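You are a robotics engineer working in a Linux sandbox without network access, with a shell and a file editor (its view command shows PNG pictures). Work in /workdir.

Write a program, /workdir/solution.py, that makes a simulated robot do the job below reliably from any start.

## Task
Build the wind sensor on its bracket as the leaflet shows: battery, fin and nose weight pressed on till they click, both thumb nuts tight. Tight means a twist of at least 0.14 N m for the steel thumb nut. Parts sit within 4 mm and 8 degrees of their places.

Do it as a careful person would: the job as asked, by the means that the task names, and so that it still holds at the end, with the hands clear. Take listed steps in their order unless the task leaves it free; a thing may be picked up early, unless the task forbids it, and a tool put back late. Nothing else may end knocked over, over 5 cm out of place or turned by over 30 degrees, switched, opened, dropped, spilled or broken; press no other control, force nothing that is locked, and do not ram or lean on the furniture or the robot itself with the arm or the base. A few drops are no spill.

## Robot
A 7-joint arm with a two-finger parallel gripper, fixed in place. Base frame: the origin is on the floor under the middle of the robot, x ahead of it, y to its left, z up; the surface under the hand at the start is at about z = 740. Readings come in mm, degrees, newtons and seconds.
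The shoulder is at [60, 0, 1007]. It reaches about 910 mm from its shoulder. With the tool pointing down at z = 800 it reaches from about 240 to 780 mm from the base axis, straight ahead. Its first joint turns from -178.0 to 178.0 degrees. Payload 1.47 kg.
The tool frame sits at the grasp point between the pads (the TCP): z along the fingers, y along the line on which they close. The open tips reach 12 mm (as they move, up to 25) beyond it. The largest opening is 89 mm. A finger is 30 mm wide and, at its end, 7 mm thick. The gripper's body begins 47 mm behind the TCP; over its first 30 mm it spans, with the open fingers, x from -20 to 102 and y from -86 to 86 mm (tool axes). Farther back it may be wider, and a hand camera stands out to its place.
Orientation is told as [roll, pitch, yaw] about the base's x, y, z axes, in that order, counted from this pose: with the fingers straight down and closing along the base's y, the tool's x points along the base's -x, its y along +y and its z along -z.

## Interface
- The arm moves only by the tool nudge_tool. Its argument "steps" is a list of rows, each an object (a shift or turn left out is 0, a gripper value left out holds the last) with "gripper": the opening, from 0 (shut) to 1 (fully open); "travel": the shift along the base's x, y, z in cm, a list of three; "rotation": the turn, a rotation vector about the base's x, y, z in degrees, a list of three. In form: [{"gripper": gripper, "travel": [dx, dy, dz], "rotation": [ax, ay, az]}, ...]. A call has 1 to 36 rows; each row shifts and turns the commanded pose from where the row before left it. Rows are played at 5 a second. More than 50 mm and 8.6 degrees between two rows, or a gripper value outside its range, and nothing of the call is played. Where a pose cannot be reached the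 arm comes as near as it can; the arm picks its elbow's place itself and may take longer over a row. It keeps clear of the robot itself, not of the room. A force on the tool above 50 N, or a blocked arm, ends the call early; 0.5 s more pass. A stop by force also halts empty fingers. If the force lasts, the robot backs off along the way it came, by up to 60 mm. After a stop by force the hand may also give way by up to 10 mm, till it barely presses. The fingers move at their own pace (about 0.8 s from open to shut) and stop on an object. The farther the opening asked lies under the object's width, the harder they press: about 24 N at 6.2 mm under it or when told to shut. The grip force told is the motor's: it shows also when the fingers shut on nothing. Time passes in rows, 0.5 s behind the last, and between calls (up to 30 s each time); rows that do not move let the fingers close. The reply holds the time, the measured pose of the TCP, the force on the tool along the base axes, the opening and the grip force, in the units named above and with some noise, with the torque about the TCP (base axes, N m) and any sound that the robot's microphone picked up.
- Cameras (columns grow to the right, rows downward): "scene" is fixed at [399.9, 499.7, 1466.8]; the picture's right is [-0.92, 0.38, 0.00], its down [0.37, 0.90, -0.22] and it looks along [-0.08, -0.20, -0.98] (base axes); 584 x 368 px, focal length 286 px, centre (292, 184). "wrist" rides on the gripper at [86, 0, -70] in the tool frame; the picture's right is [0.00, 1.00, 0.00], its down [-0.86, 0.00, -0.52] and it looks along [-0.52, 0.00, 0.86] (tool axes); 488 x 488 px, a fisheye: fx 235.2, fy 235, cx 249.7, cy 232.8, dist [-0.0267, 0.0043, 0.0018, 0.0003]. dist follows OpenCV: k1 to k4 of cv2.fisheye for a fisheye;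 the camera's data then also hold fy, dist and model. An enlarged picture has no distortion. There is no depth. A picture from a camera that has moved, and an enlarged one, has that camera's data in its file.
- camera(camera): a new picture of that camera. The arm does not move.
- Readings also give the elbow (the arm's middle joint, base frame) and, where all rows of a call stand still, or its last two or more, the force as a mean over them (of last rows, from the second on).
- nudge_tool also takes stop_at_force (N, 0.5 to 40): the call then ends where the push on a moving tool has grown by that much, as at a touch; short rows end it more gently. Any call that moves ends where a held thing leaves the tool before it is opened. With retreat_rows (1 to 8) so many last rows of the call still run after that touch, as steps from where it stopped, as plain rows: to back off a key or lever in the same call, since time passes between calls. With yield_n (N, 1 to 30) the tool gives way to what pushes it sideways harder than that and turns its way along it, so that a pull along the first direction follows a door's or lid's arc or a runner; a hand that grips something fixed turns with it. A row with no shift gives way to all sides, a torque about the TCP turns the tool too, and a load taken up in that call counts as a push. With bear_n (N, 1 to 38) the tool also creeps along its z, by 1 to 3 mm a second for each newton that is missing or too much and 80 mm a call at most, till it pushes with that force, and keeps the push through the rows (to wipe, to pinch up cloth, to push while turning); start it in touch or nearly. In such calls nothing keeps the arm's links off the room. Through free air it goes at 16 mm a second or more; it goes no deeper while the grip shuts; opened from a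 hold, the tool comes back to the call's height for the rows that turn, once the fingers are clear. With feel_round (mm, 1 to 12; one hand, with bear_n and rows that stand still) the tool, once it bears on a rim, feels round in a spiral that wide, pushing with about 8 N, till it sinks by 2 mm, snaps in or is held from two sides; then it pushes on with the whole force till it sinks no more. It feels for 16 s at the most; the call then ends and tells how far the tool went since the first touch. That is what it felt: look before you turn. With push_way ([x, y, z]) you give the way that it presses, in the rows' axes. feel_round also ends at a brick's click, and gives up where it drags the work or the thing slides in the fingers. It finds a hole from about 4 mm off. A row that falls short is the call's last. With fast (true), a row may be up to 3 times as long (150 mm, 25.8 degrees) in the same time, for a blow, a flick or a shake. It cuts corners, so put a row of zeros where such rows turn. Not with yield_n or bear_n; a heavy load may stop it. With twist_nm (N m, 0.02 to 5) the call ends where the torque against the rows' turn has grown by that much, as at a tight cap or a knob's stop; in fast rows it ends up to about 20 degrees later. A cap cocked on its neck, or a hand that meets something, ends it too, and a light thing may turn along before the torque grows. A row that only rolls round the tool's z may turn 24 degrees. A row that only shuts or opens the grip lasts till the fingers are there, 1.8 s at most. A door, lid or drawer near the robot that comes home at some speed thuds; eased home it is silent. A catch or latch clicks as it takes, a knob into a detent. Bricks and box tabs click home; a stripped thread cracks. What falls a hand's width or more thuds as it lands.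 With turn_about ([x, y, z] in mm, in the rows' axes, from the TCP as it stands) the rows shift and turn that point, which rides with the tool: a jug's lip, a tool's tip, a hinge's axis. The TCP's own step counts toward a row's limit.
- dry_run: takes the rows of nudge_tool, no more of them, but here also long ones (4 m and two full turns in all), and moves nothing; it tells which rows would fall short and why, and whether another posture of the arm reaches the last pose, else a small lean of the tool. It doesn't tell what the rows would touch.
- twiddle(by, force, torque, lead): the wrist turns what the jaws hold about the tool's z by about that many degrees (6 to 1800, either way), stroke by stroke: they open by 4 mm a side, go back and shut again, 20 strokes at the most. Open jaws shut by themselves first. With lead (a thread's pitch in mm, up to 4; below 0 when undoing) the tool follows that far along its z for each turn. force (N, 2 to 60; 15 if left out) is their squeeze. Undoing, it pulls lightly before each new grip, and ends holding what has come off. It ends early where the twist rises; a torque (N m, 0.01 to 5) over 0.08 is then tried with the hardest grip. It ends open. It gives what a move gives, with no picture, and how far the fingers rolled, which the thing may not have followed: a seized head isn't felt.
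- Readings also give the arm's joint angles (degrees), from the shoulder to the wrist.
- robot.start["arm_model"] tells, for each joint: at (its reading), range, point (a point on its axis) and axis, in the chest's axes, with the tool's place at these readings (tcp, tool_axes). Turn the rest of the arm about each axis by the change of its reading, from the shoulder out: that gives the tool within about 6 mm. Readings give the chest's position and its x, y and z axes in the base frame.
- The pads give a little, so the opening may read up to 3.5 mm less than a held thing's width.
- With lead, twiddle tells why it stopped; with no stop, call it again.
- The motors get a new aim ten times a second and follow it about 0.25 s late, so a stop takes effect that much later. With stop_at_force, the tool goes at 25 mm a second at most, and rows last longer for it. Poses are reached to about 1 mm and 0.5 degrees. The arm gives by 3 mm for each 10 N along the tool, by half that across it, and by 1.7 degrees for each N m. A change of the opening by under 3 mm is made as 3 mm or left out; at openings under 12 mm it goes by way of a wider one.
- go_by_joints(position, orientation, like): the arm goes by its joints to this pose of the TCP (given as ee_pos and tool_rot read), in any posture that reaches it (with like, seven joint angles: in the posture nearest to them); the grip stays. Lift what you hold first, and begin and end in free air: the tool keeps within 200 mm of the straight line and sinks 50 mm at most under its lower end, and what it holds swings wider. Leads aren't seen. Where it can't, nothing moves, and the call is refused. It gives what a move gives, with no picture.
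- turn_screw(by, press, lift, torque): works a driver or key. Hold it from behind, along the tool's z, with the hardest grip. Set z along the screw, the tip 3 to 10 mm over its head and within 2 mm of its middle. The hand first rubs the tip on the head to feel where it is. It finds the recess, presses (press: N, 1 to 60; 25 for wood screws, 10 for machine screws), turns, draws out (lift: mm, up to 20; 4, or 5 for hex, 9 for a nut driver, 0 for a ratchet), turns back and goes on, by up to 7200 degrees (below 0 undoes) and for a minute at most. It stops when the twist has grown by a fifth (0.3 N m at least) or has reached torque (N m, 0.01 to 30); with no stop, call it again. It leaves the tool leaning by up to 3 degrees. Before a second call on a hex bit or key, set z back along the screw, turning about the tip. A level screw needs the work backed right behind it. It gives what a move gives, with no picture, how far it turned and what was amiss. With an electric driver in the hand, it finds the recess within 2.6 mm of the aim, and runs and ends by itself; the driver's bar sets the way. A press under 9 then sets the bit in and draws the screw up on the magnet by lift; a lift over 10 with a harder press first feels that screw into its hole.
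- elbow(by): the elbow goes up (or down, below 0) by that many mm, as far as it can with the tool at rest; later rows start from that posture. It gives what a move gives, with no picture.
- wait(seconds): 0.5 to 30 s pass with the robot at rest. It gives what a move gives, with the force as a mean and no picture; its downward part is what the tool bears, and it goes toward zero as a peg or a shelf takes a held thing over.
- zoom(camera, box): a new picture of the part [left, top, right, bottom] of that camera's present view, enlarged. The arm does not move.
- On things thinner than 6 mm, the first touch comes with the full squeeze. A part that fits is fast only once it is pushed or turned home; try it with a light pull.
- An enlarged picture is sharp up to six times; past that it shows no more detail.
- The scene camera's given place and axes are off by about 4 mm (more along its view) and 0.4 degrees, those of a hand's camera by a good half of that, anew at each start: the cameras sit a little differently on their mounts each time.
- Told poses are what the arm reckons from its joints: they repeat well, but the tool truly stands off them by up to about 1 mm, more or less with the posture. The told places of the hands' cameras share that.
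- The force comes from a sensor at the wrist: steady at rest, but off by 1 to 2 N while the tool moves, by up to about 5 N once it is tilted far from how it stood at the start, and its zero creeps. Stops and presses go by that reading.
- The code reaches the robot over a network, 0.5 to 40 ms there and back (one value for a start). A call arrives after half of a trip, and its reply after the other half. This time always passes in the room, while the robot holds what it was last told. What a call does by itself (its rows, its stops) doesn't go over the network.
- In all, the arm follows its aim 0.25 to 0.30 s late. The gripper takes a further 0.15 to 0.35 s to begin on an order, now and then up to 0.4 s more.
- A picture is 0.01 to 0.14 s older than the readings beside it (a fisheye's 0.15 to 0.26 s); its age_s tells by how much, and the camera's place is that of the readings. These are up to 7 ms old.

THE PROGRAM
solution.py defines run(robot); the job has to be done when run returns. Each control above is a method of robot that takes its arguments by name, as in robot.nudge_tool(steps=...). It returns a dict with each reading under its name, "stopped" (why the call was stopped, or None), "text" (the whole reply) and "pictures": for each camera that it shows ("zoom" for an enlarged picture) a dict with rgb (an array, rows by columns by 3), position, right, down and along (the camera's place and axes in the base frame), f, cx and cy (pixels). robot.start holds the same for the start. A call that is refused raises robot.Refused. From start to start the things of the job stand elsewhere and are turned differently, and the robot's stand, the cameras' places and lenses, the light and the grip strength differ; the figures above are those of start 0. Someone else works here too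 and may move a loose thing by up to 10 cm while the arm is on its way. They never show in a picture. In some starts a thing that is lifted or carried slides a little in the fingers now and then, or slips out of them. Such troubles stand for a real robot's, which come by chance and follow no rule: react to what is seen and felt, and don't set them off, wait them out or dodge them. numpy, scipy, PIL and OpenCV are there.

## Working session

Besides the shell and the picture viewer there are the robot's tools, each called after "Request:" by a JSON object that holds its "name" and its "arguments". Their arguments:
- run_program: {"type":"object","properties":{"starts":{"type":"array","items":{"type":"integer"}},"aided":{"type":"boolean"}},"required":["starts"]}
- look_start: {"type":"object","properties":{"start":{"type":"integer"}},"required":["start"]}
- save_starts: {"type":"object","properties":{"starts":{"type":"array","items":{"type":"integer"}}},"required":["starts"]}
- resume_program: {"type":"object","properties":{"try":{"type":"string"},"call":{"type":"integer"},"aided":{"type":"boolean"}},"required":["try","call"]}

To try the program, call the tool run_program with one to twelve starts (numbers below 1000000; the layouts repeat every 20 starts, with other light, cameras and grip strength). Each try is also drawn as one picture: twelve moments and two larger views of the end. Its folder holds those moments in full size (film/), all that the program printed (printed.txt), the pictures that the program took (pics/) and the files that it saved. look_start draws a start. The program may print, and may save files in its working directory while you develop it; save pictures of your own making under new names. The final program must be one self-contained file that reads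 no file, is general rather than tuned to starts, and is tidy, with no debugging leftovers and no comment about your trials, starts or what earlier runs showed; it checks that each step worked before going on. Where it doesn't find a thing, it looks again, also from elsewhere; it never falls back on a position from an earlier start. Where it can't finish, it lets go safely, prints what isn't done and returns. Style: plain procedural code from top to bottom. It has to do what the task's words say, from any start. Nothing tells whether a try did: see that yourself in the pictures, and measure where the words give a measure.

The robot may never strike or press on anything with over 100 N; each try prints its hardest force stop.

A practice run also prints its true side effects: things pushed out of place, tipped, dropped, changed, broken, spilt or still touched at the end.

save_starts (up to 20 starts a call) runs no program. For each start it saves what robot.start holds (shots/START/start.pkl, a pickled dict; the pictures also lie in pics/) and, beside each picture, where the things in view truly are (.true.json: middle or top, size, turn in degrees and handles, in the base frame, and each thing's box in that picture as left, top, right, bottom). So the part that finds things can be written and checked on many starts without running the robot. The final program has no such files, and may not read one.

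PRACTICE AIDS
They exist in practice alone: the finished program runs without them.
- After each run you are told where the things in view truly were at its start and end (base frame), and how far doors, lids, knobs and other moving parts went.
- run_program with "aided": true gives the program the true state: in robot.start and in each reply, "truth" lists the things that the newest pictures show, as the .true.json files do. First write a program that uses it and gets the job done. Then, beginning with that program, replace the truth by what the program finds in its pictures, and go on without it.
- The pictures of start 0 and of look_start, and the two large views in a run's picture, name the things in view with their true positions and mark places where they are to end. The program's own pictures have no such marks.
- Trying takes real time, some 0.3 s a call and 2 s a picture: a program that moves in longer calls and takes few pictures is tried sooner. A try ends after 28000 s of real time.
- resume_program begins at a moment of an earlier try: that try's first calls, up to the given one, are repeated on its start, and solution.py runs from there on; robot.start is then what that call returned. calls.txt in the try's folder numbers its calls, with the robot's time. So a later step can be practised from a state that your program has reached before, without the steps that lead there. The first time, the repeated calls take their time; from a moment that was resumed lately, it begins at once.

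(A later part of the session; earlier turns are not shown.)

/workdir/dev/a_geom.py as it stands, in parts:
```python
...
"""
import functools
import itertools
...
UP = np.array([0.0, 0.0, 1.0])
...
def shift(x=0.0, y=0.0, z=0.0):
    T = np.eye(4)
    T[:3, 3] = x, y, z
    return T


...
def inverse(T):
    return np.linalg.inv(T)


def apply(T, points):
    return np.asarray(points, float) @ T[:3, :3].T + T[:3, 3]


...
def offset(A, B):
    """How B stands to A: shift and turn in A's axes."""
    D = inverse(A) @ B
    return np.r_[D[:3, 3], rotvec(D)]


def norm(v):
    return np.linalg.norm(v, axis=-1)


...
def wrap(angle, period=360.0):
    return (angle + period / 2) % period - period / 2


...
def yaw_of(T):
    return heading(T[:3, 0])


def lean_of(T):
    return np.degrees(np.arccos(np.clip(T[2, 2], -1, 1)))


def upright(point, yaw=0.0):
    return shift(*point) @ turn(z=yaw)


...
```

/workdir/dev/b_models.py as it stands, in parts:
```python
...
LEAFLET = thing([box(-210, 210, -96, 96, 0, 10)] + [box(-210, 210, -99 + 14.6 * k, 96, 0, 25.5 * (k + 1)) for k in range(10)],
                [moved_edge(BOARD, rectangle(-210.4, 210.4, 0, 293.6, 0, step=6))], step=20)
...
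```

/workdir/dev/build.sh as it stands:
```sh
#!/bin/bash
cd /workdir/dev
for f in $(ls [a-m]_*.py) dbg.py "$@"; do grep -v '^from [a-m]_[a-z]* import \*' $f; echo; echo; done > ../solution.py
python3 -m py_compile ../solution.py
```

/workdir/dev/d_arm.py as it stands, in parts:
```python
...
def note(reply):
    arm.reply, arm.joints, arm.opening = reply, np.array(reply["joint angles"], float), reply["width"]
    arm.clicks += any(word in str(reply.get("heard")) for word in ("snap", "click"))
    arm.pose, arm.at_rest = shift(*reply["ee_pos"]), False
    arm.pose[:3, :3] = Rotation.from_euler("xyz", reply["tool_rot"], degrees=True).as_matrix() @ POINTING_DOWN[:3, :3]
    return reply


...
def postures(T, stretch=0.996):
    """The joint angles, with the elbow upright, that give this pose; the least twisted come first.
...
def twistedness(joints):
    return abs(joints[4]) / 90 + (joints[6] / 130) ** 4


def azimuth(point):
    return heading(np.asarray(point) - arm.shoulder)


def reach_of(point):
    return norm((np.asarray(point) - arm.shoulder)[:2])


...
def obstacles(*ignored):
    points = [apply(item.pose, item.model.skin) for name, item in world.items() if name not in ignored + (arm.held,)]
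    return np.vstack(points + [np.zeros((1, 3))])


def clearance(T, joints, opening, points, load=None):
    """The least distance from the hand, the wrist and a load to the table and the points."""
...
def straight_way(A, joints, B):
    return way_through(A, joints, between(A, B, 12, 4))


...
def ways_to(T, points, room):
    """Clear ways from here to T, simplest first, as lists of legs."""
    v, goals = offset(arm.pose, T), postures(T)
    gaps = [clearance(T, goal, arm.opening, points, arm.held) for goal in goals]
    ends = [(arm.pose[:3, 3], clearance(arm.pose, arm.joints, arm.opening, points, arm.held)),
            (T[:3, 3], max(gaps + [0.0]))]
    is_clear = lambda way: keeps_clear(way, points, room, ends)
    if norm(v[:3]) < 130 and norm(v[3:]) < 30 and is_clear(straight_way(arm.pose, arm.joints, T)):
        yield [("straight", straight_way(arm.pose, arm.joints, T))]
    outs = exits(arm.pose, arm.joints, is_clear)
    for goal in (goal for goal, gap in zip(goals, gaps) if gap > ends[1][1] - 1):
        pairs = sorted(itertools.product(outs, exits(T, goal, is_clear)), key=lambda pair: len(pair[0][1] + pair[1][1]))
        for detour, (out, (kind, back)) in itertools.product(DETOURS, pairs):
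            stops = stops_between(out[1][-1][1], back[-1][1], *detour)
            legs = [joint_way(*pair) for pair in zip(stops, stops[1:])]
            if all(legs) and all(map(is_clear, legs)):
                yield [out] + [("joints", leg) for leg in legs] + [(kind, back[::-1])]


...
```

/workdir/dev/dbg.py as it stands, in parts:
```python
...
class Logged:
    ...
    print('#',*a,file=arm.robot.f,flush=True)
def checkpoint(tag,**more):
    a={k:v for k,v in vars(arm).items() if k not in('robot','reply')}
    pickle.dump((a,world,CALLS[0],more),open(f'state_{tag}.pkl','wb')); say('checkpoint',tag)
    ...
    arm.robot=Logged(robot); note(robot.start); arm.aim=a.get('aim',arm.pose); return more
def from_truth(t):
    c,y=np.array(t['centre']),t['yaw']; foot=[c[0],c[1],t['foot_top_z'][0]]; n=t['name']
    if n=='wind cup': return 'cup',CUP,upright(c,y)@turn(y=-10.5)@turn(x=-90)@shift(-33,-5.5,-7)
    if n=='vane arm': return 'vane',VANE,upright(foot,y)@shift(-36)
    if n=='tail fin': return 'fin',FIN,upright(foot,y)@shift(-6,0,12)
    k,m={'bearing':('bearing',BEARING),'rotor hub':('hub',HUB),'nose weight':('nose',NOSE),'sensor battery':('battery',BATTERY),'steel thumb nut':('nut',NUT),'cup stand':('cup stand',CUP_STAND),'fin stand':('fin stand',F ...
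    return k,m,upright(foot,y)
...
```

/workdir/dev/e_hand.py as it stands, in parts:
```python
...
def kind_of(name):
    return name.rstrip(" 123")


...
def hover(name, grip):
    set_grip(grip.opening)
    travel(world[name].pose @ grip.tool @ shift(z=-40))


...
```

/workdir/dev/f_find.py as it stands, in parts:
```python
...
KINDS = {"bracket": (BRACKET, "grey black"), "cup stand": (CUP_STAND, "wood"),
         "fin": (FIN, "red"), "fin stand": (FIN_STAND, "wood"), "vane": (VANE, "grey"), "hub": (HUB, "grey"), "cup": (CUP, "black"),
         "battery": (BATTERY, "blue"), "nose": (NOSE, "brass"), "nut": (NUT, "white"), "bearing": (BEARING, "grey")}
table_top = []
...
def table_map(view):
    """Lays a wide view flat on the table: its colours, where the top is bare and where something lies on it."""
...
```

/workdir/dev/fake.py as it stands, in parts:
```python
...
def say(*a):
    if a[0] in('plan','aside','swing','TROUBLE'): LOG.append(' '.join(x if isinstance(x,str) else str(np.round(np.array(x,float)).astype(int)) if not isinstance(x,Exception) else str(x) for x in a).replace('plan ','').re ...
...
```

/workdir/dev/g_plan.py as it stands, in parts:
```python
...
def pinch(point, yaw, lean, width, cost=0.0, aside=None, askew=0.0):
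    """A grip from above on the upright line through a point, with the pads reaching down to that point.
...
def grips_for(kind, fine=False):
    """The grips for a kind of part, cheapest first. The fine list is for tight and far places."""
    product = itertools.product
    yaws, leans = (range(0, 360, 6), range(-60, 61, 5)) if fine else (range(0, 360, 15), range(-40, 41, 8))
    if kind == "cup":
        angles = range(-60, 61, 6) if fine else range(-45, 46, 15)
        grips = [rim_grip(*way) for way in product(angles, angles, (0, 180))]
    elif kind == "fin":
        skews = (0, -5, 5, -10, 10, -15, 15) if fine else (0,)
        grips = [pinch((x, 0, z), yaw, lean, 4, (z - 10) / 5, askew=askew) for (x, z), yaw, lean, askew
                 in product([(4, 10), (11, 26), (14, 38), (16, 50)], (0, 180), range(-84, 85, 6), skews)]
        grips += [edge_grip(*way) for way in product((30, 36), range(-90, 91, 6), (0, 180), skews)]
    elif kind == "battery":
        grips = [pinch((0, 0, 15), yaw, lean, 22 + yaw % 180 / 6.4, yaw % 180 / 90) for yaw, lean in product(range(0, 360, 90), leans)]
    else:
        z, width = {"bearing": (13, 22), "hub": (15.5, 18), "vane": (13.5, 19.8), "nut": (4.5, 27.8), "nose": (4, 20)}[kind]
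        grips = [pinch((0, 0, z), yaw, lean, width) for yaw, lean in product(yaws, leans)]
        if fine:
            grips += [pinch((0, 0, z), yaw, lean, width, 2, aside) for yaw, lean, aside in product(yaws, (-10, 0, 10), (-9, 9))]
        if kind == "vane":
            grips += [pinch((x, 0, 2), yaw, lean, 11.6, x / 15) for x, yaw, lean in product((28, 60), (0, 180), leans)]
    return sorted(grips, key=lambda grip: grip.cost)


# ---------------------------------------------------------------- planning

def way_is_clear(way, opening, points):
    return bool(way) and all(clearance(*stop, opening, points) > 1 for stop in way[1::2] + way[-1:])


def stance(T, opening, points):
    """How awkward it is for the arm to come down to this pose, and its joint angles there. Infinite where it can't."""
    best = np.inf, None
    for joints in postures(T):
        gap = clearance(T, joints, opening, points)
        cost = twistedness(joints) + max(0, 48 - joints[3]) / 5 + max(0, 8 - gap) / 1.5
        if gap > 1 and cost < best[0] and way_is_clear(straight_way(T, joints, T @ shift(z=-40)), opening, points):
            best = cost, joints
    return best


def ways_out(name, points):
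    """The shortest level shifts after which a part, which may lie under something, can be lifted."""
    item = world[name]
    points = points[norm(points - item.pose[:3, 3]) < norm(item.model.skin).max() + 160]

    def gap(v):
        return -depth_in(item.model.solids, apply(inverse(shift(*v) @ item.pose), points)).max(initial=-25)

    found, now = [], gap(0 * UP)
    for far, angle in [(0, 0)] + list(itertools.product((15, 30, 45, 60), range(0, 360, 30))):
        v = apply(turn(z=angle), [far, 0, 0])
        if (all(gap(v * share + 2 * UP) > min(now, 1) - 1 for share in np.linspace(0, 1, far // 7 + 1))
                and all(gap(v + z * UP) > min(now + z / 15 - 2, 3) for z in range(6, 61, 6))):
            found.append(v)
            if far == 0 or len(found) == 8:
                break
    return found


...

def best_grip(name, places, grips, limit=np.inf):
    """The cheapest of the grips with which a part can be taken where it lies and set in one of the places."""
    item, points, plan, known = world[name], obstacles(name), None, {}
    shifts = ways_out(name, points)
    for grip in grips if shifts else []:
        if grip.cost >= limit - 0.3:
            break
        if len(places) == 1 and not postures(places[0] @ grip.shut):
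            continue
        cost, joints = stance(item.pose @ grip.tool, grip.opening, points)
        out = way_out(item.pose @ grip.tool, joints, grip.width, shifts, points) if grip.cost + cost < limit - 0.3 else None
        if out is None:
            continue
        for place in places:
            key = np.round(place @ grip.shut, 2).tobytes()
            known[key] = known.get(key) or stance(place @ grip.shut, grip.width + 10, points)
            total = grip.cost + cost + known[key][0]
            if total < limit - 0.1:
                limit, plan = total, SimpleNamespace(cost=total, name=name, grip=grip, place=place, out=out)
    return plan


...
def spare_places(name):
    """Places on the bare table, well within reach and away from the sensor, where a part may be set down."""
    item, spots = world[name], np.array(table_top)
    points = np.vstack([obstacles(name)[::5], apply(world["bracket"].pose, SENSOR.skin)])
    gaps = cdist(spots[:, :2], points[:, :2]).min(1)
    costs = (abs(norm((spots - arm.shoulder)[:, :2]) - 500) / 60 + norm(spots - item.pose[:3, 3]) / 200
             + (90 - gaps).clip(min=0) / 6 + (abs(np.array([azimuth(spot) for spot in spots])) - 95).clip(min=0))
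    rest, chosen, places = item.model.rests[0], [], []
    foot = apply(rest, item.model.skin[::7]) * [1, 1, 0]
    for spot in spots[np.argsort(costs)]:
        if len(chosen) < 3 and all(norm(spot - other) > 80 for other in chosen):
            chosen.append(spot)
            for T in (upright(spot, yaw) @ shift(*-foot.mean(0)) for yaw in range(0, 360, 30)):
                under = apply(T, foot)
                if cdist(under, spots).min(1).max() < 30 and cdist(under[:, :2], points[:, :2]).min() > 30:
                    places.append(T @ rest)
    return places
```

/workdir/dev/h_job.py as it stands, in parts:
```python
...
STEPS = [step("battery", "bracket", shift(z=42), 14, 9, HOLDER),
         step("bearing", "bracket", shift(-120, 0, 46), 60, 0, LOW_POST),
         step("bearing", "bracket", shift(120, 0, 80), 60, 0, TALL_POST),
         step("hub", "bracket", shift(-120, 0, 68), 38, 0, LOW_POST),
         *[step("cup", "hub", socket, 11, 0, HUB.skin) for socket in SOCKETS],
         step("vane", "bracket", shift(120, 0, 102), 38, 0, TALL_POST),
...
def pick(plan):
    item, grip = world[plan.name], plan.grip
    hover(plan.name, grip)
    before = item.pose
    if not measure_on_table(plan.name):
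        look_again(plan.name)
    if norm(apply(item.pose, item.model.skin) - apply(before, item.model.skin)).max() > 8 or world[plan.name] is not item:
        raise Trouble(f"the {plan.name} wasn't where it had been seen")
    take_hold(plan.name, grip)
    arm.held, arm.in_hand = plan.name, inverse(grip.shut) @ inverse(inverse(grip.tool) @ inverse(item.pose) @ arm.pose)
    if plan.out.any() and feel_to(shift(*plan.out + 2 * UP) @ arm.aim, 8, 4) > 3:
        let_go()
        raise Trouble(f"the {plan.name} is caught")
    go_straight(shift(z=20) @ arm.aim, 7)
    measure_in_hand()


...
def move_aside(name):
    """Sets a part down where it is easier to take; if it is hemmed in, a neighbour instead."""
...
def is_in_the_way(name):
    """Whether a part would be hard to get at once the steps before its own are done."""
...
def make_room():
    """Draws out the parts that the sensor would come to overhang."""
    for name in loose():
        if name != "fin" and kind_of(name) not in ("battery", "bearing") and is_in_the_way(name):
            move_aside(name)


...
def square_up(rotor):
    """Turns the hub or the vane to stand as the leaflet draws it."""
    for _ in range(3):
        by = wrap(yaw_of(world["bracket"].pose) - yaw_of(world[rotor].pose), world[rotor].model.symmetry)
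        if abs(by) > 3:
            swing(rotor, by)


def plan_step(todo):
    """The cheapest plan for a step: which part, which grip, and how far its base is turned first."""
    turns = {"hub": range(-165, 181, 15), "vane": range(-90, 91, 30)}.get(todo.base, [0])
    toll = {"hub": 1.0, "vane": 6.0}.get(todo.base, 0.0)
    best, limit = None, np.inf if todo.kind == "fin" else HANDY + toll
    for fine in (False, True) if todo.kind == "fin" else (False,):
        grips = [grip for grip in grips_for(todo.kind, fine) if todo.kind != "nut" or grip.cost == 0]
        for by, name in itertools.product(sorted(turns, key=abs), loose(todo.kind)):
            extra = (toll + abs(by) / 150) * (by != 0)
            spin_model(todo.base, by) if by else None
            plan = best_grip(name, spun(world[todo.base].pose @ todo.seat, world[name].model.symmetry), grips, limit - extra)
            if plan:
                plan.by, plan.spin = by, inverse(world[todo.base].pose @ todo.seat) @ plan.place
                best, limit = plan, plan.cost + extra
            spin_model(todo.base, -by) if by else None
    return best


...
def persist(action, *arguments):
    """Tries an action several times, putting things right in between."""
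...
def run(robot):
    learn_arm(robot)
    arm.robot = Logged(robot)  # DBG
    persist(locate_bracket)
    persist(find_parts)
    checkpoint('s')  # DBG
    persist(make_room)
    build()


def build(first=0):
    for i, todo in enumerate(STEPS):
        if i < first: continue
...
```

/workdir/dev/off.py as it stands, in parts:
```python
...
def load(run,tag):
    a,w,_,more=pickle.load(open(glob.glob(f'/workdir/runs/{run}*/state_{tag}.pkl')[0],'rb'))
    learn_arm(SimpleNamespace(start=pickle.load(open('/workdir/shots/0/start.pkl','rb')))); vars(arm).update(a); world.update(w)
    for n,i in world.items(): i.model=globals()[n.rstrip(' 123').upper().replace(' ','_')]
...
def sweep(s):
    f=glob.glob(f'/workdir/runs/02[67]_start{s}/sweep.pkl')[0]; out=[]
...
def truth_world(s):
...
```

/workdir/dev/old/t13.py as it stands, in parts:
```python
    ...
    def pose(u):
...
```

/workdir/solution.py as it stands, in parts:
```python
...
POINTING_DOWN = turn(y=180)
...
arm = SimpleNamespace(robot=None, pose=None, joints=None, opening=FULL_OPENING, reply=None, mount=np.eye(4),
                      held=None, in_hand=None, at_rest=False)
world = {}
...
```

View /workdir/pics/top.png

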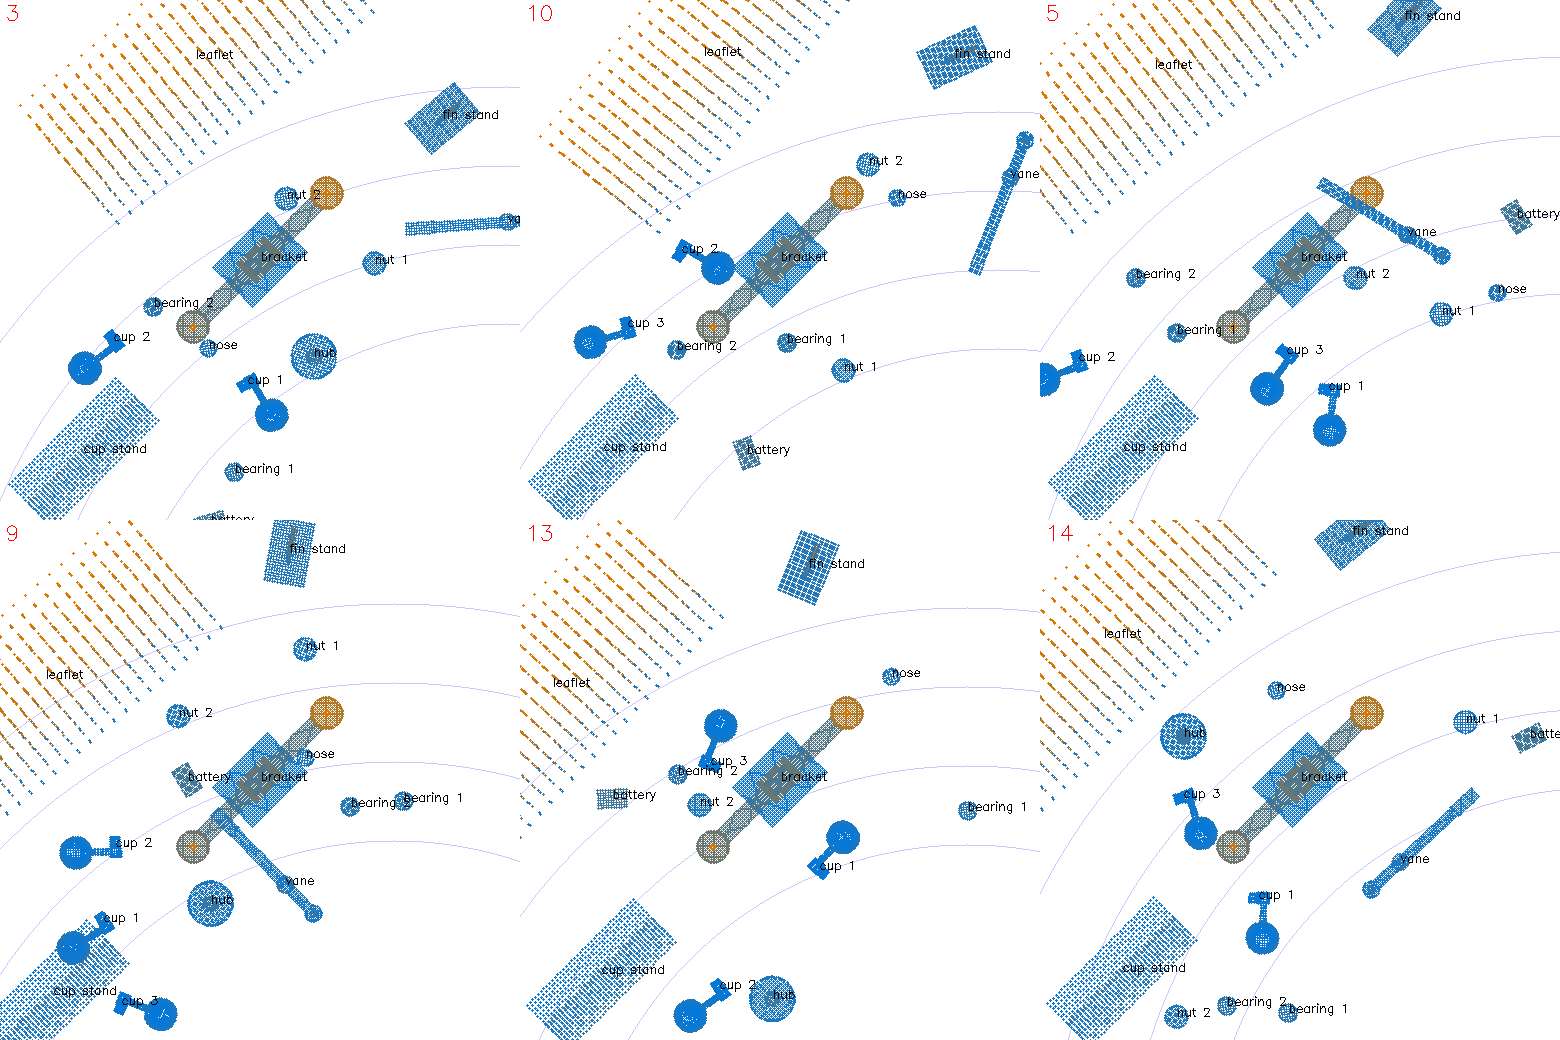

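```bash
cd /workdir/dev; pkill -f fake.py; cat /tmp/f1.txt | tail -n +3 | cut -c1-600; cat > t1.py <<'E'
from off import *
import h_job,g_plan,f_find
from h_job import *
def setup(s):
    truth_world(s); table_top.clear(); p,j=arm.pose,arm.joints
    for v in sweep(s):
        c=table_map(v)
        if c: r=ndimage.distance_transform_edt(c.bare)*2>30; table_top.extend(c.grid[::10,::10][r[::10,::10]])
    arm.pose,arm.joints,arm.opening=p,j,88.8
    for i in world.values(): i.base=None
if __name__=='__main__':
  for s,n in ((10,'nut 2'),(3,'nut 2'),(9,'nose')):
    setup(s); t=time.time()
    print(s,n,apply(inverse(world['bracket'].pose),world[n].pose[:3,3]),'in way',is_in_the_way(n),time.time()-t)
    pl=spare_places(n); print(len(pl),[p[:2,3] for p in pl[::12]])
    for fine in (False,True):
        t=time.time(); p=best_grip(n,pl,grips_for(kind_of(n),fine)); print(fine,p and (p.cost,p.grip.cost,p.out,lean_of(p.grip.tool@POINTING_DOWN)),time.time()-t)
        if p:
            T=world[n].pose@p.grip.tool; 
            for z in (0,-20,-40,-60,-80): U=T@shift(z=z); print(z,[(clearance(U,j,p.grip.opening,obstacles(n)),clearance(U,j,p.grip.opening,obstacles()),j.round()) for j in postures(U)][:1])
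E
timeout 550 python3 t1.py
```

```text
10 nut 2 [164.52   6.33   0.  ] in way True 0.4068937301635742
36 [array([554.64,  85.25]), array([621.57, 132.33]), array([434.64, 205.25])]
False None 0.2621583938598633
True None 2.091773509979248
3 nut 2 [78.58 31.18  0.  ] in way True 0.8735218048095703
36 [array([555.07,  85.37]), array([235.46, 466.32]), array([147.55, 492.65])]
False None 0.6363191604614258
True (np.float64(9.216436189230386), 2.0, array([0., 0., 0.]), np.float64(0.0)) 3.504020929336548
0 [(np.float64(1.178561812625162), np.float64(1.178561812625162), array([ 23.,  73.,   0.,  35.,  -0.,  73., -34.]))]
-20 [(np.float64(7.7711814609571555), np.float64(7.7711814609571555), array([ 23.,  71.,   0.,  34.,  -0.,  75., -34.]))]
-40 []
-60 []
-80 []
9 nose [ 60.35 -20.79   0.  ] in way True 2.0909981727600098
36 [array([502.06,  -8.29]), array([ 598.31, -112.74]), array([176.68, 485.35])]
False None 1.4487175941467285
True None 8.037655353546143
```

```bash
cd /workdir/dev; python3 - <<'E'
s=open('d_arm.py').read()
s=s.replace("v, goals = offset(arm.pose, T), postures(T)","v, goals = offset(arm.pose, T), postures(T, 0.999)")
open('d_arm.py','w').write(s)
s=open('g_plan.py').read()
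s=s.replace("""            grips += [pinch((0, 0, z), yaw, lean, width, 2, aside) for yaw, lean, aside in product(yaws, (-10, 0, 10), (-9, 9))]
""","""            grips += [pinch((0, 0, z + higher), yaw, lean, width, 2 + higher / 2, aside) for higher, yaw, lean, aside
                      in product((0, 4), range(0, 360, 10), range(-50, 51, 10), (-9, 0, 9)) if higher or aside]
""")
open('g_plan.py','w').write(s)
s=open('h_job.py').read()
s=s.replace("""        if name != "fin" and kind_of(name) not in ("battery", "bearing") and is_in_the_way(name):
            move_aside(name)
""","""        for _ in range(3):
            if kind_of(name) in ("hub", "cup", "vane", "nut", "nose") and is_in_the_way(name):
                move_aside(name)
""")
s=s.replace("""    persist(locate_bracket)
    persist(find_parts)
    checkpoint('s')  # DBG
    persist(make_room)
    build()
""","""    try:
        persist(locate_bracket)
        persist(find_parts)
        checkpoint('s')  # DBG
        persist(make_room)
        build()
    except Trouble as trouble:
        print("Not finished:", trouble)
""")
open('h_job.py','w').write(s)
s=open('dbg.py').read()
a=s.index('def checkpoint'); b=s.index('def from_truth')
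s=s[:a]+'''def checkpoint(tag):
    a={k:v for k,v in vars(arm).items() if k not in('robot','reply')}
    w={n:{k:v for k,v in vars(i).items() if k!='model'} for n,i in world.items()}
    pickle.dump((a,w,CALLS[0],table_top,[{k:v for k,v in vars(x).items()} for x in STEPS]),open(f'state_{tag}.pkl','wb')); say('checkpoint',tag,CALLS[0])
def restore(robot,run,tag):
    import glob
    a,w,CALLS[0],top,steps=pickle.load(open(glob.glob(f'/workdir/runs/{run}*/state_{tag}.pkl')[0],'rb'))
    vars(arm).update(a); world.clear(); table_top[:]=top
    for n,i in w.items(): world[n]=SimpleNamespace(model=LEAFLET if n=='leaflet' else KINDS[kind_of(n)][0],**i)
    for x,y in zip(STEPS,steps): vars(x).update({k:v for k,v in y.items() if k not in('kind','base','seat','entry','rests_at','focus')})
    if robot: arm.robot=Logged(robot); note(robot.start); arm.aim=a['aim']
'''+s[b:]
open('dbg.py','w').write(s)
E
export OMP_NUM_THREADS=1; (timeout 500 python3 fake.py '[3,9]' > /tmp/f1.txt 2>&1 &) ; timeout 500 python3 fake.py '[10,17]' > /tmp/f2.txt 2>&1; sleep 30; cat /tmp/f1.txt /tmp/f2.txt | sed 's/|swing hub [^|]*//g' | cut -c1-600; ./build.sh
```

```text
3 35s aside nut 2 9 2 [555  85 740]|aside nose 2 2 [235 466 740]|>>|battery 4 0 0|bearing 1 2 0 0|bearing 2 2 0 0|TROUBLE no free way for the hand|bearing 2 3 0 0|TROUBLE no free way for the hand|bearing 2 3 0 0|TROUBLE no free way for the hand|bearing 2 3 0 0|TROUBLE no free way for the hand|bearing 2 3 0 0|TROUBLE no free way for the hand|FAILED
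9 74s aside cup 1 10 8 [213 471 747]|aside nose 10 6 [ -8 -13   0] [676 -95 740]|>>|battery 4 0 0|bearing 1 2 0 0|bearing 2 2 0 0|hub 0 0 0|cup 3 1 0 0|cup 2 2 0 -90|cup 1 2 0 -120|vane 0 0 0 [-15 -26   0]|nut 2 1 0 0|aside nut 1 5 2 [557  65 740]|nut 1 0 0 0|nose 1 0 0|fin 28 22 0
10 35s aside cup 2 2 1 [590  71 747]|aside nut 2 12 6 [627 153 740]|>>|battery 4 0 0|bearing 1 2 0 0|bearing 2 4 2 0|hub 0 0 0|cup 2 1 0 0|cup 1 2 0 -30|cup 3 2 0 -120|vane 3 2 0|TROUBLE no free way for the hand|TROUBLE the vane sits too awkwardly in the hand|TROUBLE the vane sits too awkwardly in the hand|TROUBLE the vane sits too awkwardly in the hand|TROUBLE the vane sits too awkwardly in the hand|FAILED
17 51s aside cup 3 2 1 [530 -25 747]|aside nose 4 2 [ 639 -154  740]|>>|battery 4 0 0|bearing 1 2 0 0|bearing 2 2 0 0|hub 0 0 0|cup 2 1 0 0|cup 3 2 0 -30|cup 1 2 0 150|vane 0 0 0|nut 2 1 0 0|aside nut 1 5 2 [555  67 740]|nut 1 0 0 0|nose 1 0 0|fin 21 17 60|swing vane 60 vane 0|!jump|!jump|!jump|swing vane -60 vane 2
```

```bash
cd /workdir/dev; python3 - <<'E'
s=open('g_plan.py').read()
old=s[s.index('def stance('):s.index('def ways_out(')]
new='''def stance(T, opening, points, lift=0.0):
    """How awkward it is for the arm to work at this pose, and its joint angles there. Infinite where it can't.

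    The hand has to be able to draw back along its fingers, and to rise by lift.
    """
    best = np.inf, None
    for joints in postures(T):
        gap = clearance(T, joints, opening, points)
        cost = twistedness(joints) + max(0, 8 - gap) / 1.5
        if gap > 1 and cost < best[0]:
            back, up = straight_way(T, joints, T @ shift(z=-40)), straight_way(T, joints, shift(z=lift) @ T)
            if up and way_is_clear(back, opening, points):
                cost += max(0, 48 - min(joints[3], back[-1][1][3] + 5, up[-1][1][3] + 5)) / 5
                best = min(best, (cost, joints), key=lambda pair: pair[0])
    return best


'''
s=s.replace(old,new)
s=s.replace("def best_grip(name, places, grips, limit=np.inf):","def best_grip(name, places, grips, limit=np.inf, lift=20.0):")
s=s.replace("stance(place @ grip.shut, grip.width + 10, points)\n            total = grip.cost + cost + known[key][0]",
 "stance(place @ grip.shut, grip.width + 10, points, lift)\n            total = grip.cost + cost + known[key][0] + 2 * tried[name, id(grip)]")
s=s.replace("# ---------------------------------------------------------------- planning\n","# ---------------------------------------------------------------- planning\n\ntried = collections.Counter()\n\n")
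old=s[s.index('    for spot in spots[np.argsort(costs)]:'):]
new='''    for spot in spots[np.argsort(costs)[:600]]:
        if len(chosen) < 3 and all(norm(spot - other) > 80 for other in chosen):
            poses = [upright(spot, yaw) @ shift(*-foot.mean(0)) for yaw in range(0, 360, 30)]
            poses = [T @ rest for T in poses if cdist(apply(T, foot), spots).min(1).max() < 30
                     and cdist(apply(T, foot)[:, :2], points[:, :2]).min() > 30]
            chosen, places = chosen + [spot] * bool(poses), places + poses
    return places
'''
s=s.replace(old,new)
open('g_plan.py','w').write(s)
s=open('a_geom.py').read()
s=s.replace("import functools","import collections\nimport functools")
open('a_geom.py','w').write(s)
s=open('h_job.py').read()
s=s.replace("grips, limit - extra)","grips, limit - extra, todo.entry + 14)")
s=s.replace("    hover(plan.name, grip)\n    before","    tried[plan.name, id(grip)] += 1\n    hover(plan.name, grip)\n    before")
open('h_job.py','w').write(s)
s=open('fake.py').read()
s=s.replace("table_top.clear();","table_top.clear(); tried.clear();")
open('fake.py','w').write(s)
E
export OMP_NUM_THREADS=1; (timeout 500 python3 fake.py '[3,0]' > /tmp/f1.txt 2>&1 &) ; timeout 500 python3 fake.py '[10,1]' > /tmp/f2.txt 2>&1; sleep 10; cat /tmp/f1.txt /tmp/f2.txt | sed 's/|swing hub [^|]*//g' | cut -c1-600; ./build.sh
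```

```text
3 101s aside nut 2 9 2 [555  85 740]|aside nose 2 2 [235 466 740]|>>|battery 4 0 0|bearing 1 2 0 0|bearing 2 4 2 0|hub 0 0 0|cup 3 2 0 120|cup 2 2 0 -30|cup 1 2 1 150|vane 2 2 0|nut 1 1 0 0|aside nut 2 0 0 [555  85 740]|aside nut 2 0 0 [555  85 740]|aside nut 2 0 0 [555  85 740]|TROUBLE there is no way to bring the nut to its place|aside nut 2 0 0 [555  85 740]|aside nut 2 0 0 [555  85 740]|aside nut 2 0 0 [555  85 740]|TROUBLE there is no way to bring the nut to its place|aside nut 2 0 0 [555  85 740]|aside nut 2 0 0 [555  85 740]|aside nut 2 0 0 [555  85 740]|TROUBLE there is no way to bring
0 42s aside cup 2 0 0 [234 377 747]|>>|battery 4 1 0|bearing 1 2 0 0|bearing 2 2 0 0|hub 0 0 0|cup 1 1 0 0|cup 2 2 0 -60|cup 3 2 1 165|vane 2 2 0|nut 1 1 0 0|nut 2 1 0 0|aside nose 10 6 [541 130 740]|nose 1 0 0|fin 3 2 0
10 77s aside cup 2 2 1 [590  71 747]|aside nut 2 12 6 [627 153 740]|>>|battery 4 0 0|bearing 1 2 0 0|bearing 2 4 2 0|hub 0 0 0|cup 2 1 0 0|cup 1 2 0 -30|cup 3 2 0 -120|vane 4 3 0|nut 1 1 0 0|aside nut 2 0 0 [541 132 740]|aside nut 2 0 0 [541 132 740]|aside nut 2 0 0 [541 132 740]|TROUBLE there is no way to bring the nut to its place|aside nut 2 0 0 [541 132 740]|aside nut 2 0 0 [541 132 740]|aside nut 2 0 0 [541 132 740]|TROUBLE there is no way to bring the nut to its place|aside nut 2 0 0 [541 132 740]|aside nut 2 0 0 [541 132 740]|aside nut 2 0 0 [541 132 740]|TROUBLE there is no way to brin
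1 57s aside cup 2 0 0 [241 468 747]|aside nut 2 6 3 [ 520 -290  740]|aside nose 5 4 [ 320 -429  740]|>>|battery 5 2 0|bearing 1 2 0 0|bearing 2 2 0 0|hub 0 0 0|cup 2 1 0 -45|cup 3 5 3 -165|aside cup 1 6 5 [320 416 747]|cup 1 2 0 -75|vane 0 0 0|nut 1 1 0 0|nut 2 0 0 0|nose 1 0 0|fin 0 0 0
```

```bash
cd /workdir/dev; cat > t2.py <<'E'
from t1 import *
for s in range(20):
    truth_world(s); B=world['bracket'].pose; p=apply(B,[120,0,131]); out=[]
    g=pinch((0,0,4.5),0,0,27.8)
    for lift in (0,12,23):
        T=upright(p+UP*lift,azimuth(p)+180)@g.tool; J=postures(T,.99999); out.append(J[0][3].round(1) if J else None)
    print(s,arm.shoulder.round(),'r tall %.0f low %.0f'%(reach_of(p),reach_of(apply(B,[-120,0,0]))),out,'fin r %.0f'%reach_of(world['fin'].pose[:3,3]), 'fin rel yaw %.0f'%wrap(yaw_of(world['fin'].pose)-azimuth(world['fin'].pose[:3,3])), 'seat r %.0f rel %.0f'%(reach_of(apply(B,[232,0,0])),wrap(yaw_of(B)-azimuth(apply(B,[232,0,0])))))
print(arm.limits,norm(arm.upper),norm(arm.fore),arm.wrist[42])
E
python3 t2.py
```

```text
0 [  60.    0. 1007.] r tall 614 low 579 [np.float64(85.2), np.float64(84.1), np.float64(83.0)] fin r 731 fin rel yaw -66 seat r 660 rel -61
1 [  60.   -0. 1007.] r tall 411 low 476 [np.float64(135.3), np.float64(134.2), np.float64(133.2)] fin r 424 fin rel yaw -91 seat r 426 rel -75
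2 [  60.   -0. 1007.] r tall 523 low 616 [np.float64(110.9), np.float64(109.9), np.float64(108.9)] fin r 428 fin rel yaw -61 seat r 514 rel -89
3 [  60.    0. 1007.] r tall 702 low 634 [np.float64(39.9), np.float64(36.2), np.float64(31.1)] fin r 763 fin rel yaw -56 seat r 758 rel -56
4 [  60.   -0. 1007.] r tall 553 low 468 [np.float64(103.3), np.float64(102.3), np.float64(101.3)] fin r 711 fin rel yaw -38 seat r 621 rel -48
5 [  60.    0. 1007.] r tall 678 low 628 [np.float64(58.3), np.float64(56.6), np.float64(54.9)] fin r 873 fin rel yaw -56 seat r 728 rel -60
6 [  60.    0. 1007.] r tall 563 low 633 [np.float64(100.5), np.float64(99.5), np.float64(98.5)] fin r 581 fin rel yaw -69 seat r 563 rel -84
7 [  60.    0. 1007.] r tall 638 low 542 [np.float64(76.8), np.float64(75.6), np.float64(74.4)] fin r 809 fin rel yaw -80 seat r 706 rel -49
8 [  60.    0. 1007.] r tall 662 low 630 [np.float64(66.8), np.float64(65.4), np.float64(63.9)] fin r 791 fin rel yaw -71 seat r 704 rel -63
9 [  60.   -0. 1007.] r tall 666 low 553 [np.float64(64.6), np.float64(63.1), np.float64(61.6)] fin r 875 fin rel yaw -19 seat r 740 rel -45
10 [  60.    0. 1007.] r tall 722 low 639 [None, None, None] fin r 870 fin rel yaw -69 seat r 783 rel -53
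11 [  60.    0. 1007.] r tall 555 low 525 [np.float64(102.6), np.float64(101.6), np.float64(100.6)] fin r 754 fin rel yaw -55 seat r 603 rel -60
12 [  60.    0. 1007.] r tall 661 low 572 [np.float64(67.0), np.float64(65.6), np.float64(64.2)] fin r 777 fin rel yaw -3 seat r 726 rel -51
13 [  60.   -0. 1007.] r tall 683 low 592 [np.float64(55.5), np.float64(53.7), np.float64(51.7)] fin r 874 fin rel yaw -35 seat r 749 rel -51
14 [  60.   -0. 1007.] r tall 663 low 629 [np.float64(66.2), np.float64(64.8), np.float64(63.3)] fin r 878 fin rel yaw -72 seat r 706 rel -63
15 [  60.   -0. 1007.] r tall 656 low 583 [np.float64(69.2), np.float64(67.9), np.float64(66.5)] fin r 813 fin rel yaw -37 seat r 716 rel -54
16 [  60.   -0. 1007.] r tall 553 low 537 [np.float64(103.1), np.float64(102.2), np.float64(101.2)] fin r 584 fin rel yaw -89 seat r 595 rel -63
17 [  60.    0. 1007.] r tall 666 low 553 [np.float64(64.8), np.float64(63.4), np.float64(61.9)] fin r 865 fin rel yaw -41 seat r 739 rel -45
18 [  60.    0. 1007.] r tall 625 low 524 [np.float64(81.6), np.float64(80.4), np.float64(79.3)] fin r 829 fin rel yaw -54 seat r 695 rel -47
19 [  60.    0. 1007.] r tall 618 low 492 [np.float64(83.9), np.float64(82.8), np.float64(81.7)] fin r 682 fin rel yaw -69 seat r 697 rel -42
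[[-115. -116. -175.   -3. -175.  -95. -175.]
 [ 115.  118.  175.  181.  175.  178.  175.]] 297.68247585220416 351.16007629633975 [ -75.79   -3.05 -246.96]
```

Request:
{"name": "run_program", "arguments": {"starts": [0,1,2,4], "aided": true}}

```text
start 0: the program ran to its end; ended at 910 s after 493 calls; force stops 0; side effects: none; picture: runs/029_start0/film.png
truly, at the start (base frame, mm): bearing middle [510.0, 454.0, 751.0], turned 117.0 degrees; bearing middle [226.0, 513.0, 751.0], turned 125.0 degrees; rotor hub middle [455.0, 277.0, 754.0], turned -60.0 degrees; wind cup middle [151.0, 577.0, 748.0], turned 162.0 degrees; wind cup middle [407.0, 495.0, 748.0], turned 66.0 degrees; wind cup middle [621.0, 453.0, 748.0], turned -95.0 degrees; vane arm middle [658.0, 277.0, 754.0], turned -69.0 degrees; tail fin middle [776.0, 158.0, 787.0], turned -53.0 degrees; nose weight middle [857.0, 192.0, 751.0], turned 146.0 degrees; sensor battery middle [540.0, 229.0, 756.0], turned 139.0 degrees; steel thumb nut middle [287.0, 284.0, 748.0], turned -112.0 degrees; steel thumb nut middle [340.0, 366.0, 748.0], turned 37.0 degrees; cup stand middle [289.0, 571.0, 752.0], turned -45.0 degrees
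truly, at the end (base frame, mm): bearing middle [615.0, 261.0, 831.0], turned 80.0 degrees; rotor hub middle [446.0, 431.0, 822.0], turned -167.0 degrees; wind cup middle [497.0, 421.0, 826.0], turned -17.0 degrees; wind cup middle [429.0, 481.0, 827.0], turned 103.0 degrees; wind cup middle [412.0, 392.0, 827.0], turned -137.0 degrees; vane arm middle [638.0, 238.0, 856.0], turned -45.0 degrees; tail fin middle [697.0, 179.0, 888.0], turned -47.0 degrees; nose weight middle [578.0, 298.0, 865.0], turned 168.0 degrees; sensor battery middle [530.0, 346.0, 798.0], turned 135.0 degrees; steel thumb nut middle [445.0, 431.0, 845.0], turned -36.0 degrees; steel thumb nut middle [615.0, 262.0, 879.0], turned 22.0 degrees
fit_part: the vane wasn't where it had been seen
fit_part: the fin doesn't sit right

start 1: the program ran to its end; ended at 1091 s after 631 calls; force stops 0; side effects: none; picture: runs/029_start1/film.png
truly, at the start (base frame, mm): bearing middle [292.0, 398.0, 751.0], turned 106.0 degrees; bearing middle [290.0, 253.0, 751.0], turned -74.0 degrees; rotor hub middle [330.0, 70.0, 754.0], turned -73.0 degrees; wind cup middle [593.0, 557.0, 748.0], turned -51.0 degrees; wind cup middle [537.0, 310.0, 748.0], turned -47.0 degrees; wind cup middle [467.0, 486.0, 752.0], turned 170.0 degrees; vane arm middle [661.0, -220.0, 754.0], turned -88.0 degrees; tail fin middle [412.0, -237.0, 787.0], turned -124.0 degrees; nose weight middle [443.0, 39.0, 751.0], turned -14.0 degrees; sensor battery middle [525.0, -27.0, 756.0], turned -177.0 degrees; steel thumb nut middle [293.0, 299.0, 748.0], turned 88.0 degrees; steel thumb nut middle [469.0, -42.0, 748.0], turned 120.0 degrees; leaflet middle [731.0, 198.0, 873.0], turned -77.0 degrees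; cup stand middle [421.0, 490.0, 752.0], turned -75.0 degrees
truly, at the end (base frame, mm): bearing middle [470.0, 0.0, 831.0], turned -164.0 degrees; rotor hub middle [470.0, 240.0, 822.0], turned -92.0 degrees; wind cup middle [499.0, 196.0, 826.0], turned -62.0 degrees; wind cup middle [492.0, 287.0, 827.0], turned 59.0 degrees; wind cup middle [418.0, 236.0, 826.0], turned 178.0 degrees; vane arm middle [471.0, -33.0, 856.0], turned -90.0 degrees; tail fin middle [471.0, -116.0, 888.0], turned -91.0 degrees; nose weight middle [470.0, 52.0, 865.0], turned 109.0 degrees; sensor battery middle [470.0, 120.0, 798.0], turned -90.0 degrees; steel thumb nut middle [470.0, 0.0, 879.0], turned 88.0 degrees; steel thumb nut middle [470.0, 240.0, 845.0], turned 1.0 degrees; leaflet middle [731.0, 198.0, 873.0], turned -77.0 degrees
fit_part: the hub wasn't where it had been seen
fit_part: the vane doesn't go in

start 2: the program ran to its end; ended at 1099 s after 663 calls; force stops 0; side effects: none; picture: runs/029_start2/film.png
truly, at the start (base frame, mm): bearing middle [467.0, 511.0, 751.0], turned -71.0 degrees; bearing middle [361.0, 336.0, 751.0], turned -144.0 degrees; rotor hub middle [638.0, 372.0, 754.0], turned -62.0 degrees; wind cup middle [428.0, 441.0, 748.0], turned 11.0 degrees; wind cup middle [416.0, 644.0, 748.0], turned -64.0 degrees; wind cup middle [481.0, 253.0, 748.0], turned -131.0 degrees; vane arm middle [551.0, -28.0, 754.0], turned 85.0 degrees; tail fin middle [483.0, -83.0, 787.0], turned -71.0 degrees; nose weight middle [610.0, -52.0, 751.0], turned 68.0 degrees; sensor battery middle [633.0, 52.0, 756.0], turned -43.0 degrees; steel thumb nut middle [558.0, 398.0, 748.0], turned -62.0 degrees; steel thumb nut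 middle [502.0, 157.0, 748.0], turned -71.0 degrees; fin stand middle [481.0, -78.0, 748.0], turned -71.0 degrees
truly, at the end (base frame, mm): bearing middle [570.0, 100.0, 831.0], turned -102.0 degrees; rotor hub middle [570.0, 340.0, 822.0], turned 150.0 degrees; wind cup middle [600.0, 297.0, 826.0], turned -60.0 degrees; wind cup middle [518.0, 335.0, 827.0], turned 180.0 degrees; wind cup middle [592.0, 387.0, 826.0], turned 60.0 degrees; vane arm middle [571.0, 68.0, 856.0], turned -89.0 degrees; tail fin middle [572.0, -15.0, 888.0], turned -91.0 degrees; nose weight middle [570.0, 153.0, 865.0], turned -144.0 degrees; sensor battery middle [570.0, 220.0, 798.0], turned 90.0 degrees; steel thumb nut middle [570.0, 100.0, 879.0], turned 86.0 degrees; steel thumb nut middle [570.0, 340.0, 845.0], turned -12.0 degrees; leaflet middle [850.0, 193.0, 873.0], turned -83.0 degrees; fin stand middle [481.0, -78.0, 748.0], turned -71.0 degrees
fit_part: the fingers missed the bearing 1
fit_part: the bearing 1 wasn't where it had been seen
fit_part: the vane doesn't go in
fit_part: the vane doesn't go in

start 4: the program ran to its end; ended at 359 s after 299 calls; force stops 0; side effects: none; picture: runs/029_start4/film.png
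truly, at the start (base frame, mm): bearing middle [356.0, -281.0, 751.0], turned 160.0 degrees; bearing middle [438.0, -290.0, 751.0], turned 32.0 degrees; rotor hub middle [646.0, -64.0, 754.0], turned 63.0 degrees; wind cup middle [386.0, 354.0, 748.0], turned 63.0 degrees; wind cup middle [494.0, 17.0, 748.0], turned 41.0 degrees; wind cup middle [363.0, -112.0, 748.0], turned 146.0 degrees; vane arm middle [441.0, -513.0, 754.0], turned -111.0 degrees; tail fin middle [610.0, -458.0, 787.0], turned -77.0 degrees; nose weight middle [544.0, -546.0, 751.0], turned 20.0 degrees; sensor battery middle [604.0, -189.0, 756.0], turned -137.0 degrees; steel thumb nut middle [591.0, -243.0, 748.0], turned 163.0 degrees; steel thumb nut middle [342.0, 154.0, 748.0], turned -76.0 degrees; cup stand middle [508.0, 150.0, 752.0], turned -90.0 degrees
truly, at the end (base frame, mm): 
fit_part: stopped on the way (the held thing left the tool; the commanded pose is now the measured one)
fit_part: the cup 3 doesn't sit right
fit_part: the cup 3 doesn't sit right
fit_part: the cup 3 doesn't sit right
fit_part: the cup 3 doesn't sit right
fit_part: the cup 3 doesn't sit right
Not finished: the cup 3 doesn't sit right
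```

```bash
cd /workdir/runs; cat > ../dev/lg.sh <<'E'
#!/bin/bash
# lg.sh RUN START [from-pattern] : compact notes of a run
grep '^#' /workdir/runs/$1_start$2/log.txt | sed 's/^# //; s/  */ /g; s/\[ /[/g; s/support //' | cut -c1-${W:-130}
E
chmod +x ../dev/lg.sh; ../dev/lg.sh 029 0 | grep -v '^pick_out' | awk '/checkpoint 11/{p=1} p' ; echo; ../dev/lg.sh 029 0 | grep -E '^(sits|twiddle|mount|leaflet|felt|borne)'
```

```text
checkpoint 11 435
plan fin 3.6411470294974677 2.4 0 [0. 0. 0.]
measure fin 118 [0.61 -1.44 0.02 0. 0. -0.78] 1.00
measure fin 119 [0.4 -0.4 0.3 -0.18 1.26 0.02] 0.99
measure fin 120 [0.31 -0.15 0.32 -0.11 0.07 0.1 ] 0.99
measure vane 121 [-2.56 -0.98 0.35 0.05 -0.91 -0.01] 0.73
measure fin 122 [0.15 0.12 0.23 0.09 -0.11 -0.11] 1.00
felt [1.19 0.48 10.99 0.3 -0.17 0.01] [0.1, -0.7, 1.3]
borne [1.37 0.35 10.2 0.4 -0.27 0.03] [0.5, -1.3, 2.6]
borne [1.76 0.04 5.32 0.1 0.03 -0.04] [0.6, -1.2, 0.3]
measure vane 123 [0.83 -0.85 0.36 -0.09 -0.64 1.94] 0.72
measure fin 124 [-4.91 -4.29 -1.21 0.08 -0.92 -1.47] 0.97
sits fin [-4.91 -4.29 -1.21 0.08 -0.92 -1.47] 0.9199988595706126
TROUBLE the fin doesn't sit right
measure fin 125 [-0.59 -0.32 -0.21 0.58 -0.86 0.89] 0.98
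measure vane 126 [0.97 -1.18 -0.23 -0.06 0.49 -0.4 ] 0.81
measure fin 127 [0.38 0.09 0.88 0.82 -0.27 -2.57] 0.93
sits fin [0.38 0.09 0.88 0.82 -0.27 -2.57] 0.8593855463948744
checkpoint e 478
swing vane 3.027681680507186 vane 1.2246202574625036
measure vane 128 [0.06 1.53 -0.26 1.36 0.6 -0.42] 0.87
measure vane 129 [0.49 -0.03 0.2 1.04 0.3 0.29] 0.87

leaflet 0.6217450917174542
mount [2.13 -1.12 1.41 -0.04 -0.21 -0.12] [530.16 347.25 740. ] -44.70297922987868
felt [0.09 0.9 9.81 0.06 -0.23 -0.23] [-1.4, -0.9, -0.3]
sits battery [0.05 -0.11 -0.04 0.23 -0.3 -179.57] 0.23923589519671362
felt [0.56 0.11 0.09 0.05 -0.28 -0.2 ] [0.0, 0.1, 0.4]
sits bearing 1 [-0.18 0.19 0.35 -0.07 0.21 60. ] 0.2143944720912417
felt [0.38 -0.08 0.63 -0.15 -0.25 0. ] [-0.2, 0.1, 1.0]
sits bearing 2 [0.33 0.16 0.54 0.29 -0.22 -0. ] 0.36308971700972836
felt [-0.11 -0.28 0.7 -0.02 0.1 -0.27] [-0.3, -0.7, 2.7]
sits hub [-0.03 0.36 0.73 0.02 0.03 -119.55] 0.03311950686326892
felt [-0.59 -0.19 7.99 -0.02 0.13 0.15] [-0.4, -3.8, 1.9]
borne [-0.48 -0.19 7.85 -0.02 0.43 0.15] [-1.1, -4.2, 3.7]
borne [-0.48 -0.19 7.75 -0.02 0.43 0.15] [-1.0, -4.1, 3.7]
borne [-0.55 -0.12 7.75 -0.02 0.43 0.15] [-0.9, -4.1, 3.6]
felt [0.13 0.06 -1.02 -0.13 -0.15 -0.13] [-0.5, -3.8, 2.4]
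sits cup 3 [0.59 0.53 -0.45 -1.21 2.97 1.03] 3.20744517623139
felt [-0.09 0.13 -1.16 0.06 0.15 0.23] [-1.8, -0.1, 0.5]
sits cup 2 [-0.26 0.36 -0.05 -0.77 3.02 -0.32] 3.1148588817146226
felt [-0.13 -0.28 -1.16 0.04 -0.07 0.1 ] [-0.2, -3.6, 1.3]
sits cup 1 [0.4 -0.49 -0.35 -1.01 2.96 0.14] 3.125513128063278
felt [-0.29 -0.02 0.48 0.02 -0.08 0.06] [-1.1, 0.3, 2.2]
sits vane [-1.85 0.44 1.22 -0.9 3.71 -0.34] 3.822015713139717
felt [0.6 -0.21 6.52 0.06 0.01 -0.2 ] [-0.3, 0.4, 0.7]
twiddle None 1110.0 129.20000000000005
twiddle None 880.0 126.20000000000005
twiddle the twist at the wrist rose to the torque asked for 132.0 125.5
sits nut 1 [0.43 0.05 0.4 0.33 -0.4 120. ] 0.4270020038541331
felt [0.39 -0.34 6.42 0.09 -0.03 -0.1 ] [0.2, 0.2, 0.4]
twiddle None 1010.0 162.89999999999998
twiddle None 900.0 160.79999999999995
twiddle the twist at the wrist rose to the torque asked for 231.0 159.60000000000002
sits nut 2 [0.35 0.01 0.39 -0.19 0.04 30. ] 0.1898059697087549
felt [0.19 0.77 2.84 -0.01 -0.28 0.15] [-2.1, 1.6, 2.2]
sits nose [-1.15 -0.38 -0.75 -0.39 -1.02 60. ] 1.0464935841308556
felt [1.19 0.48 10.99 0.3 -0.17 0.01] [0.1, -0.7, 1.3]
borne [1.37 0.35 10.2 0.4 -0.27 0.03] [0.5, -1.3, 2.6]
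borne [1.76 0.04 5.32 0.1 0.03 -0.04] [0.6, -1.2, 0.3]
sits fin [-4.91 -4.29 -1.21 0.08 -0.92 -1.47] 0.9199988595706126
sits fin [0.38 0.09 0.88 0.82 -0.27 -2.57] 0.8593855463948744
```

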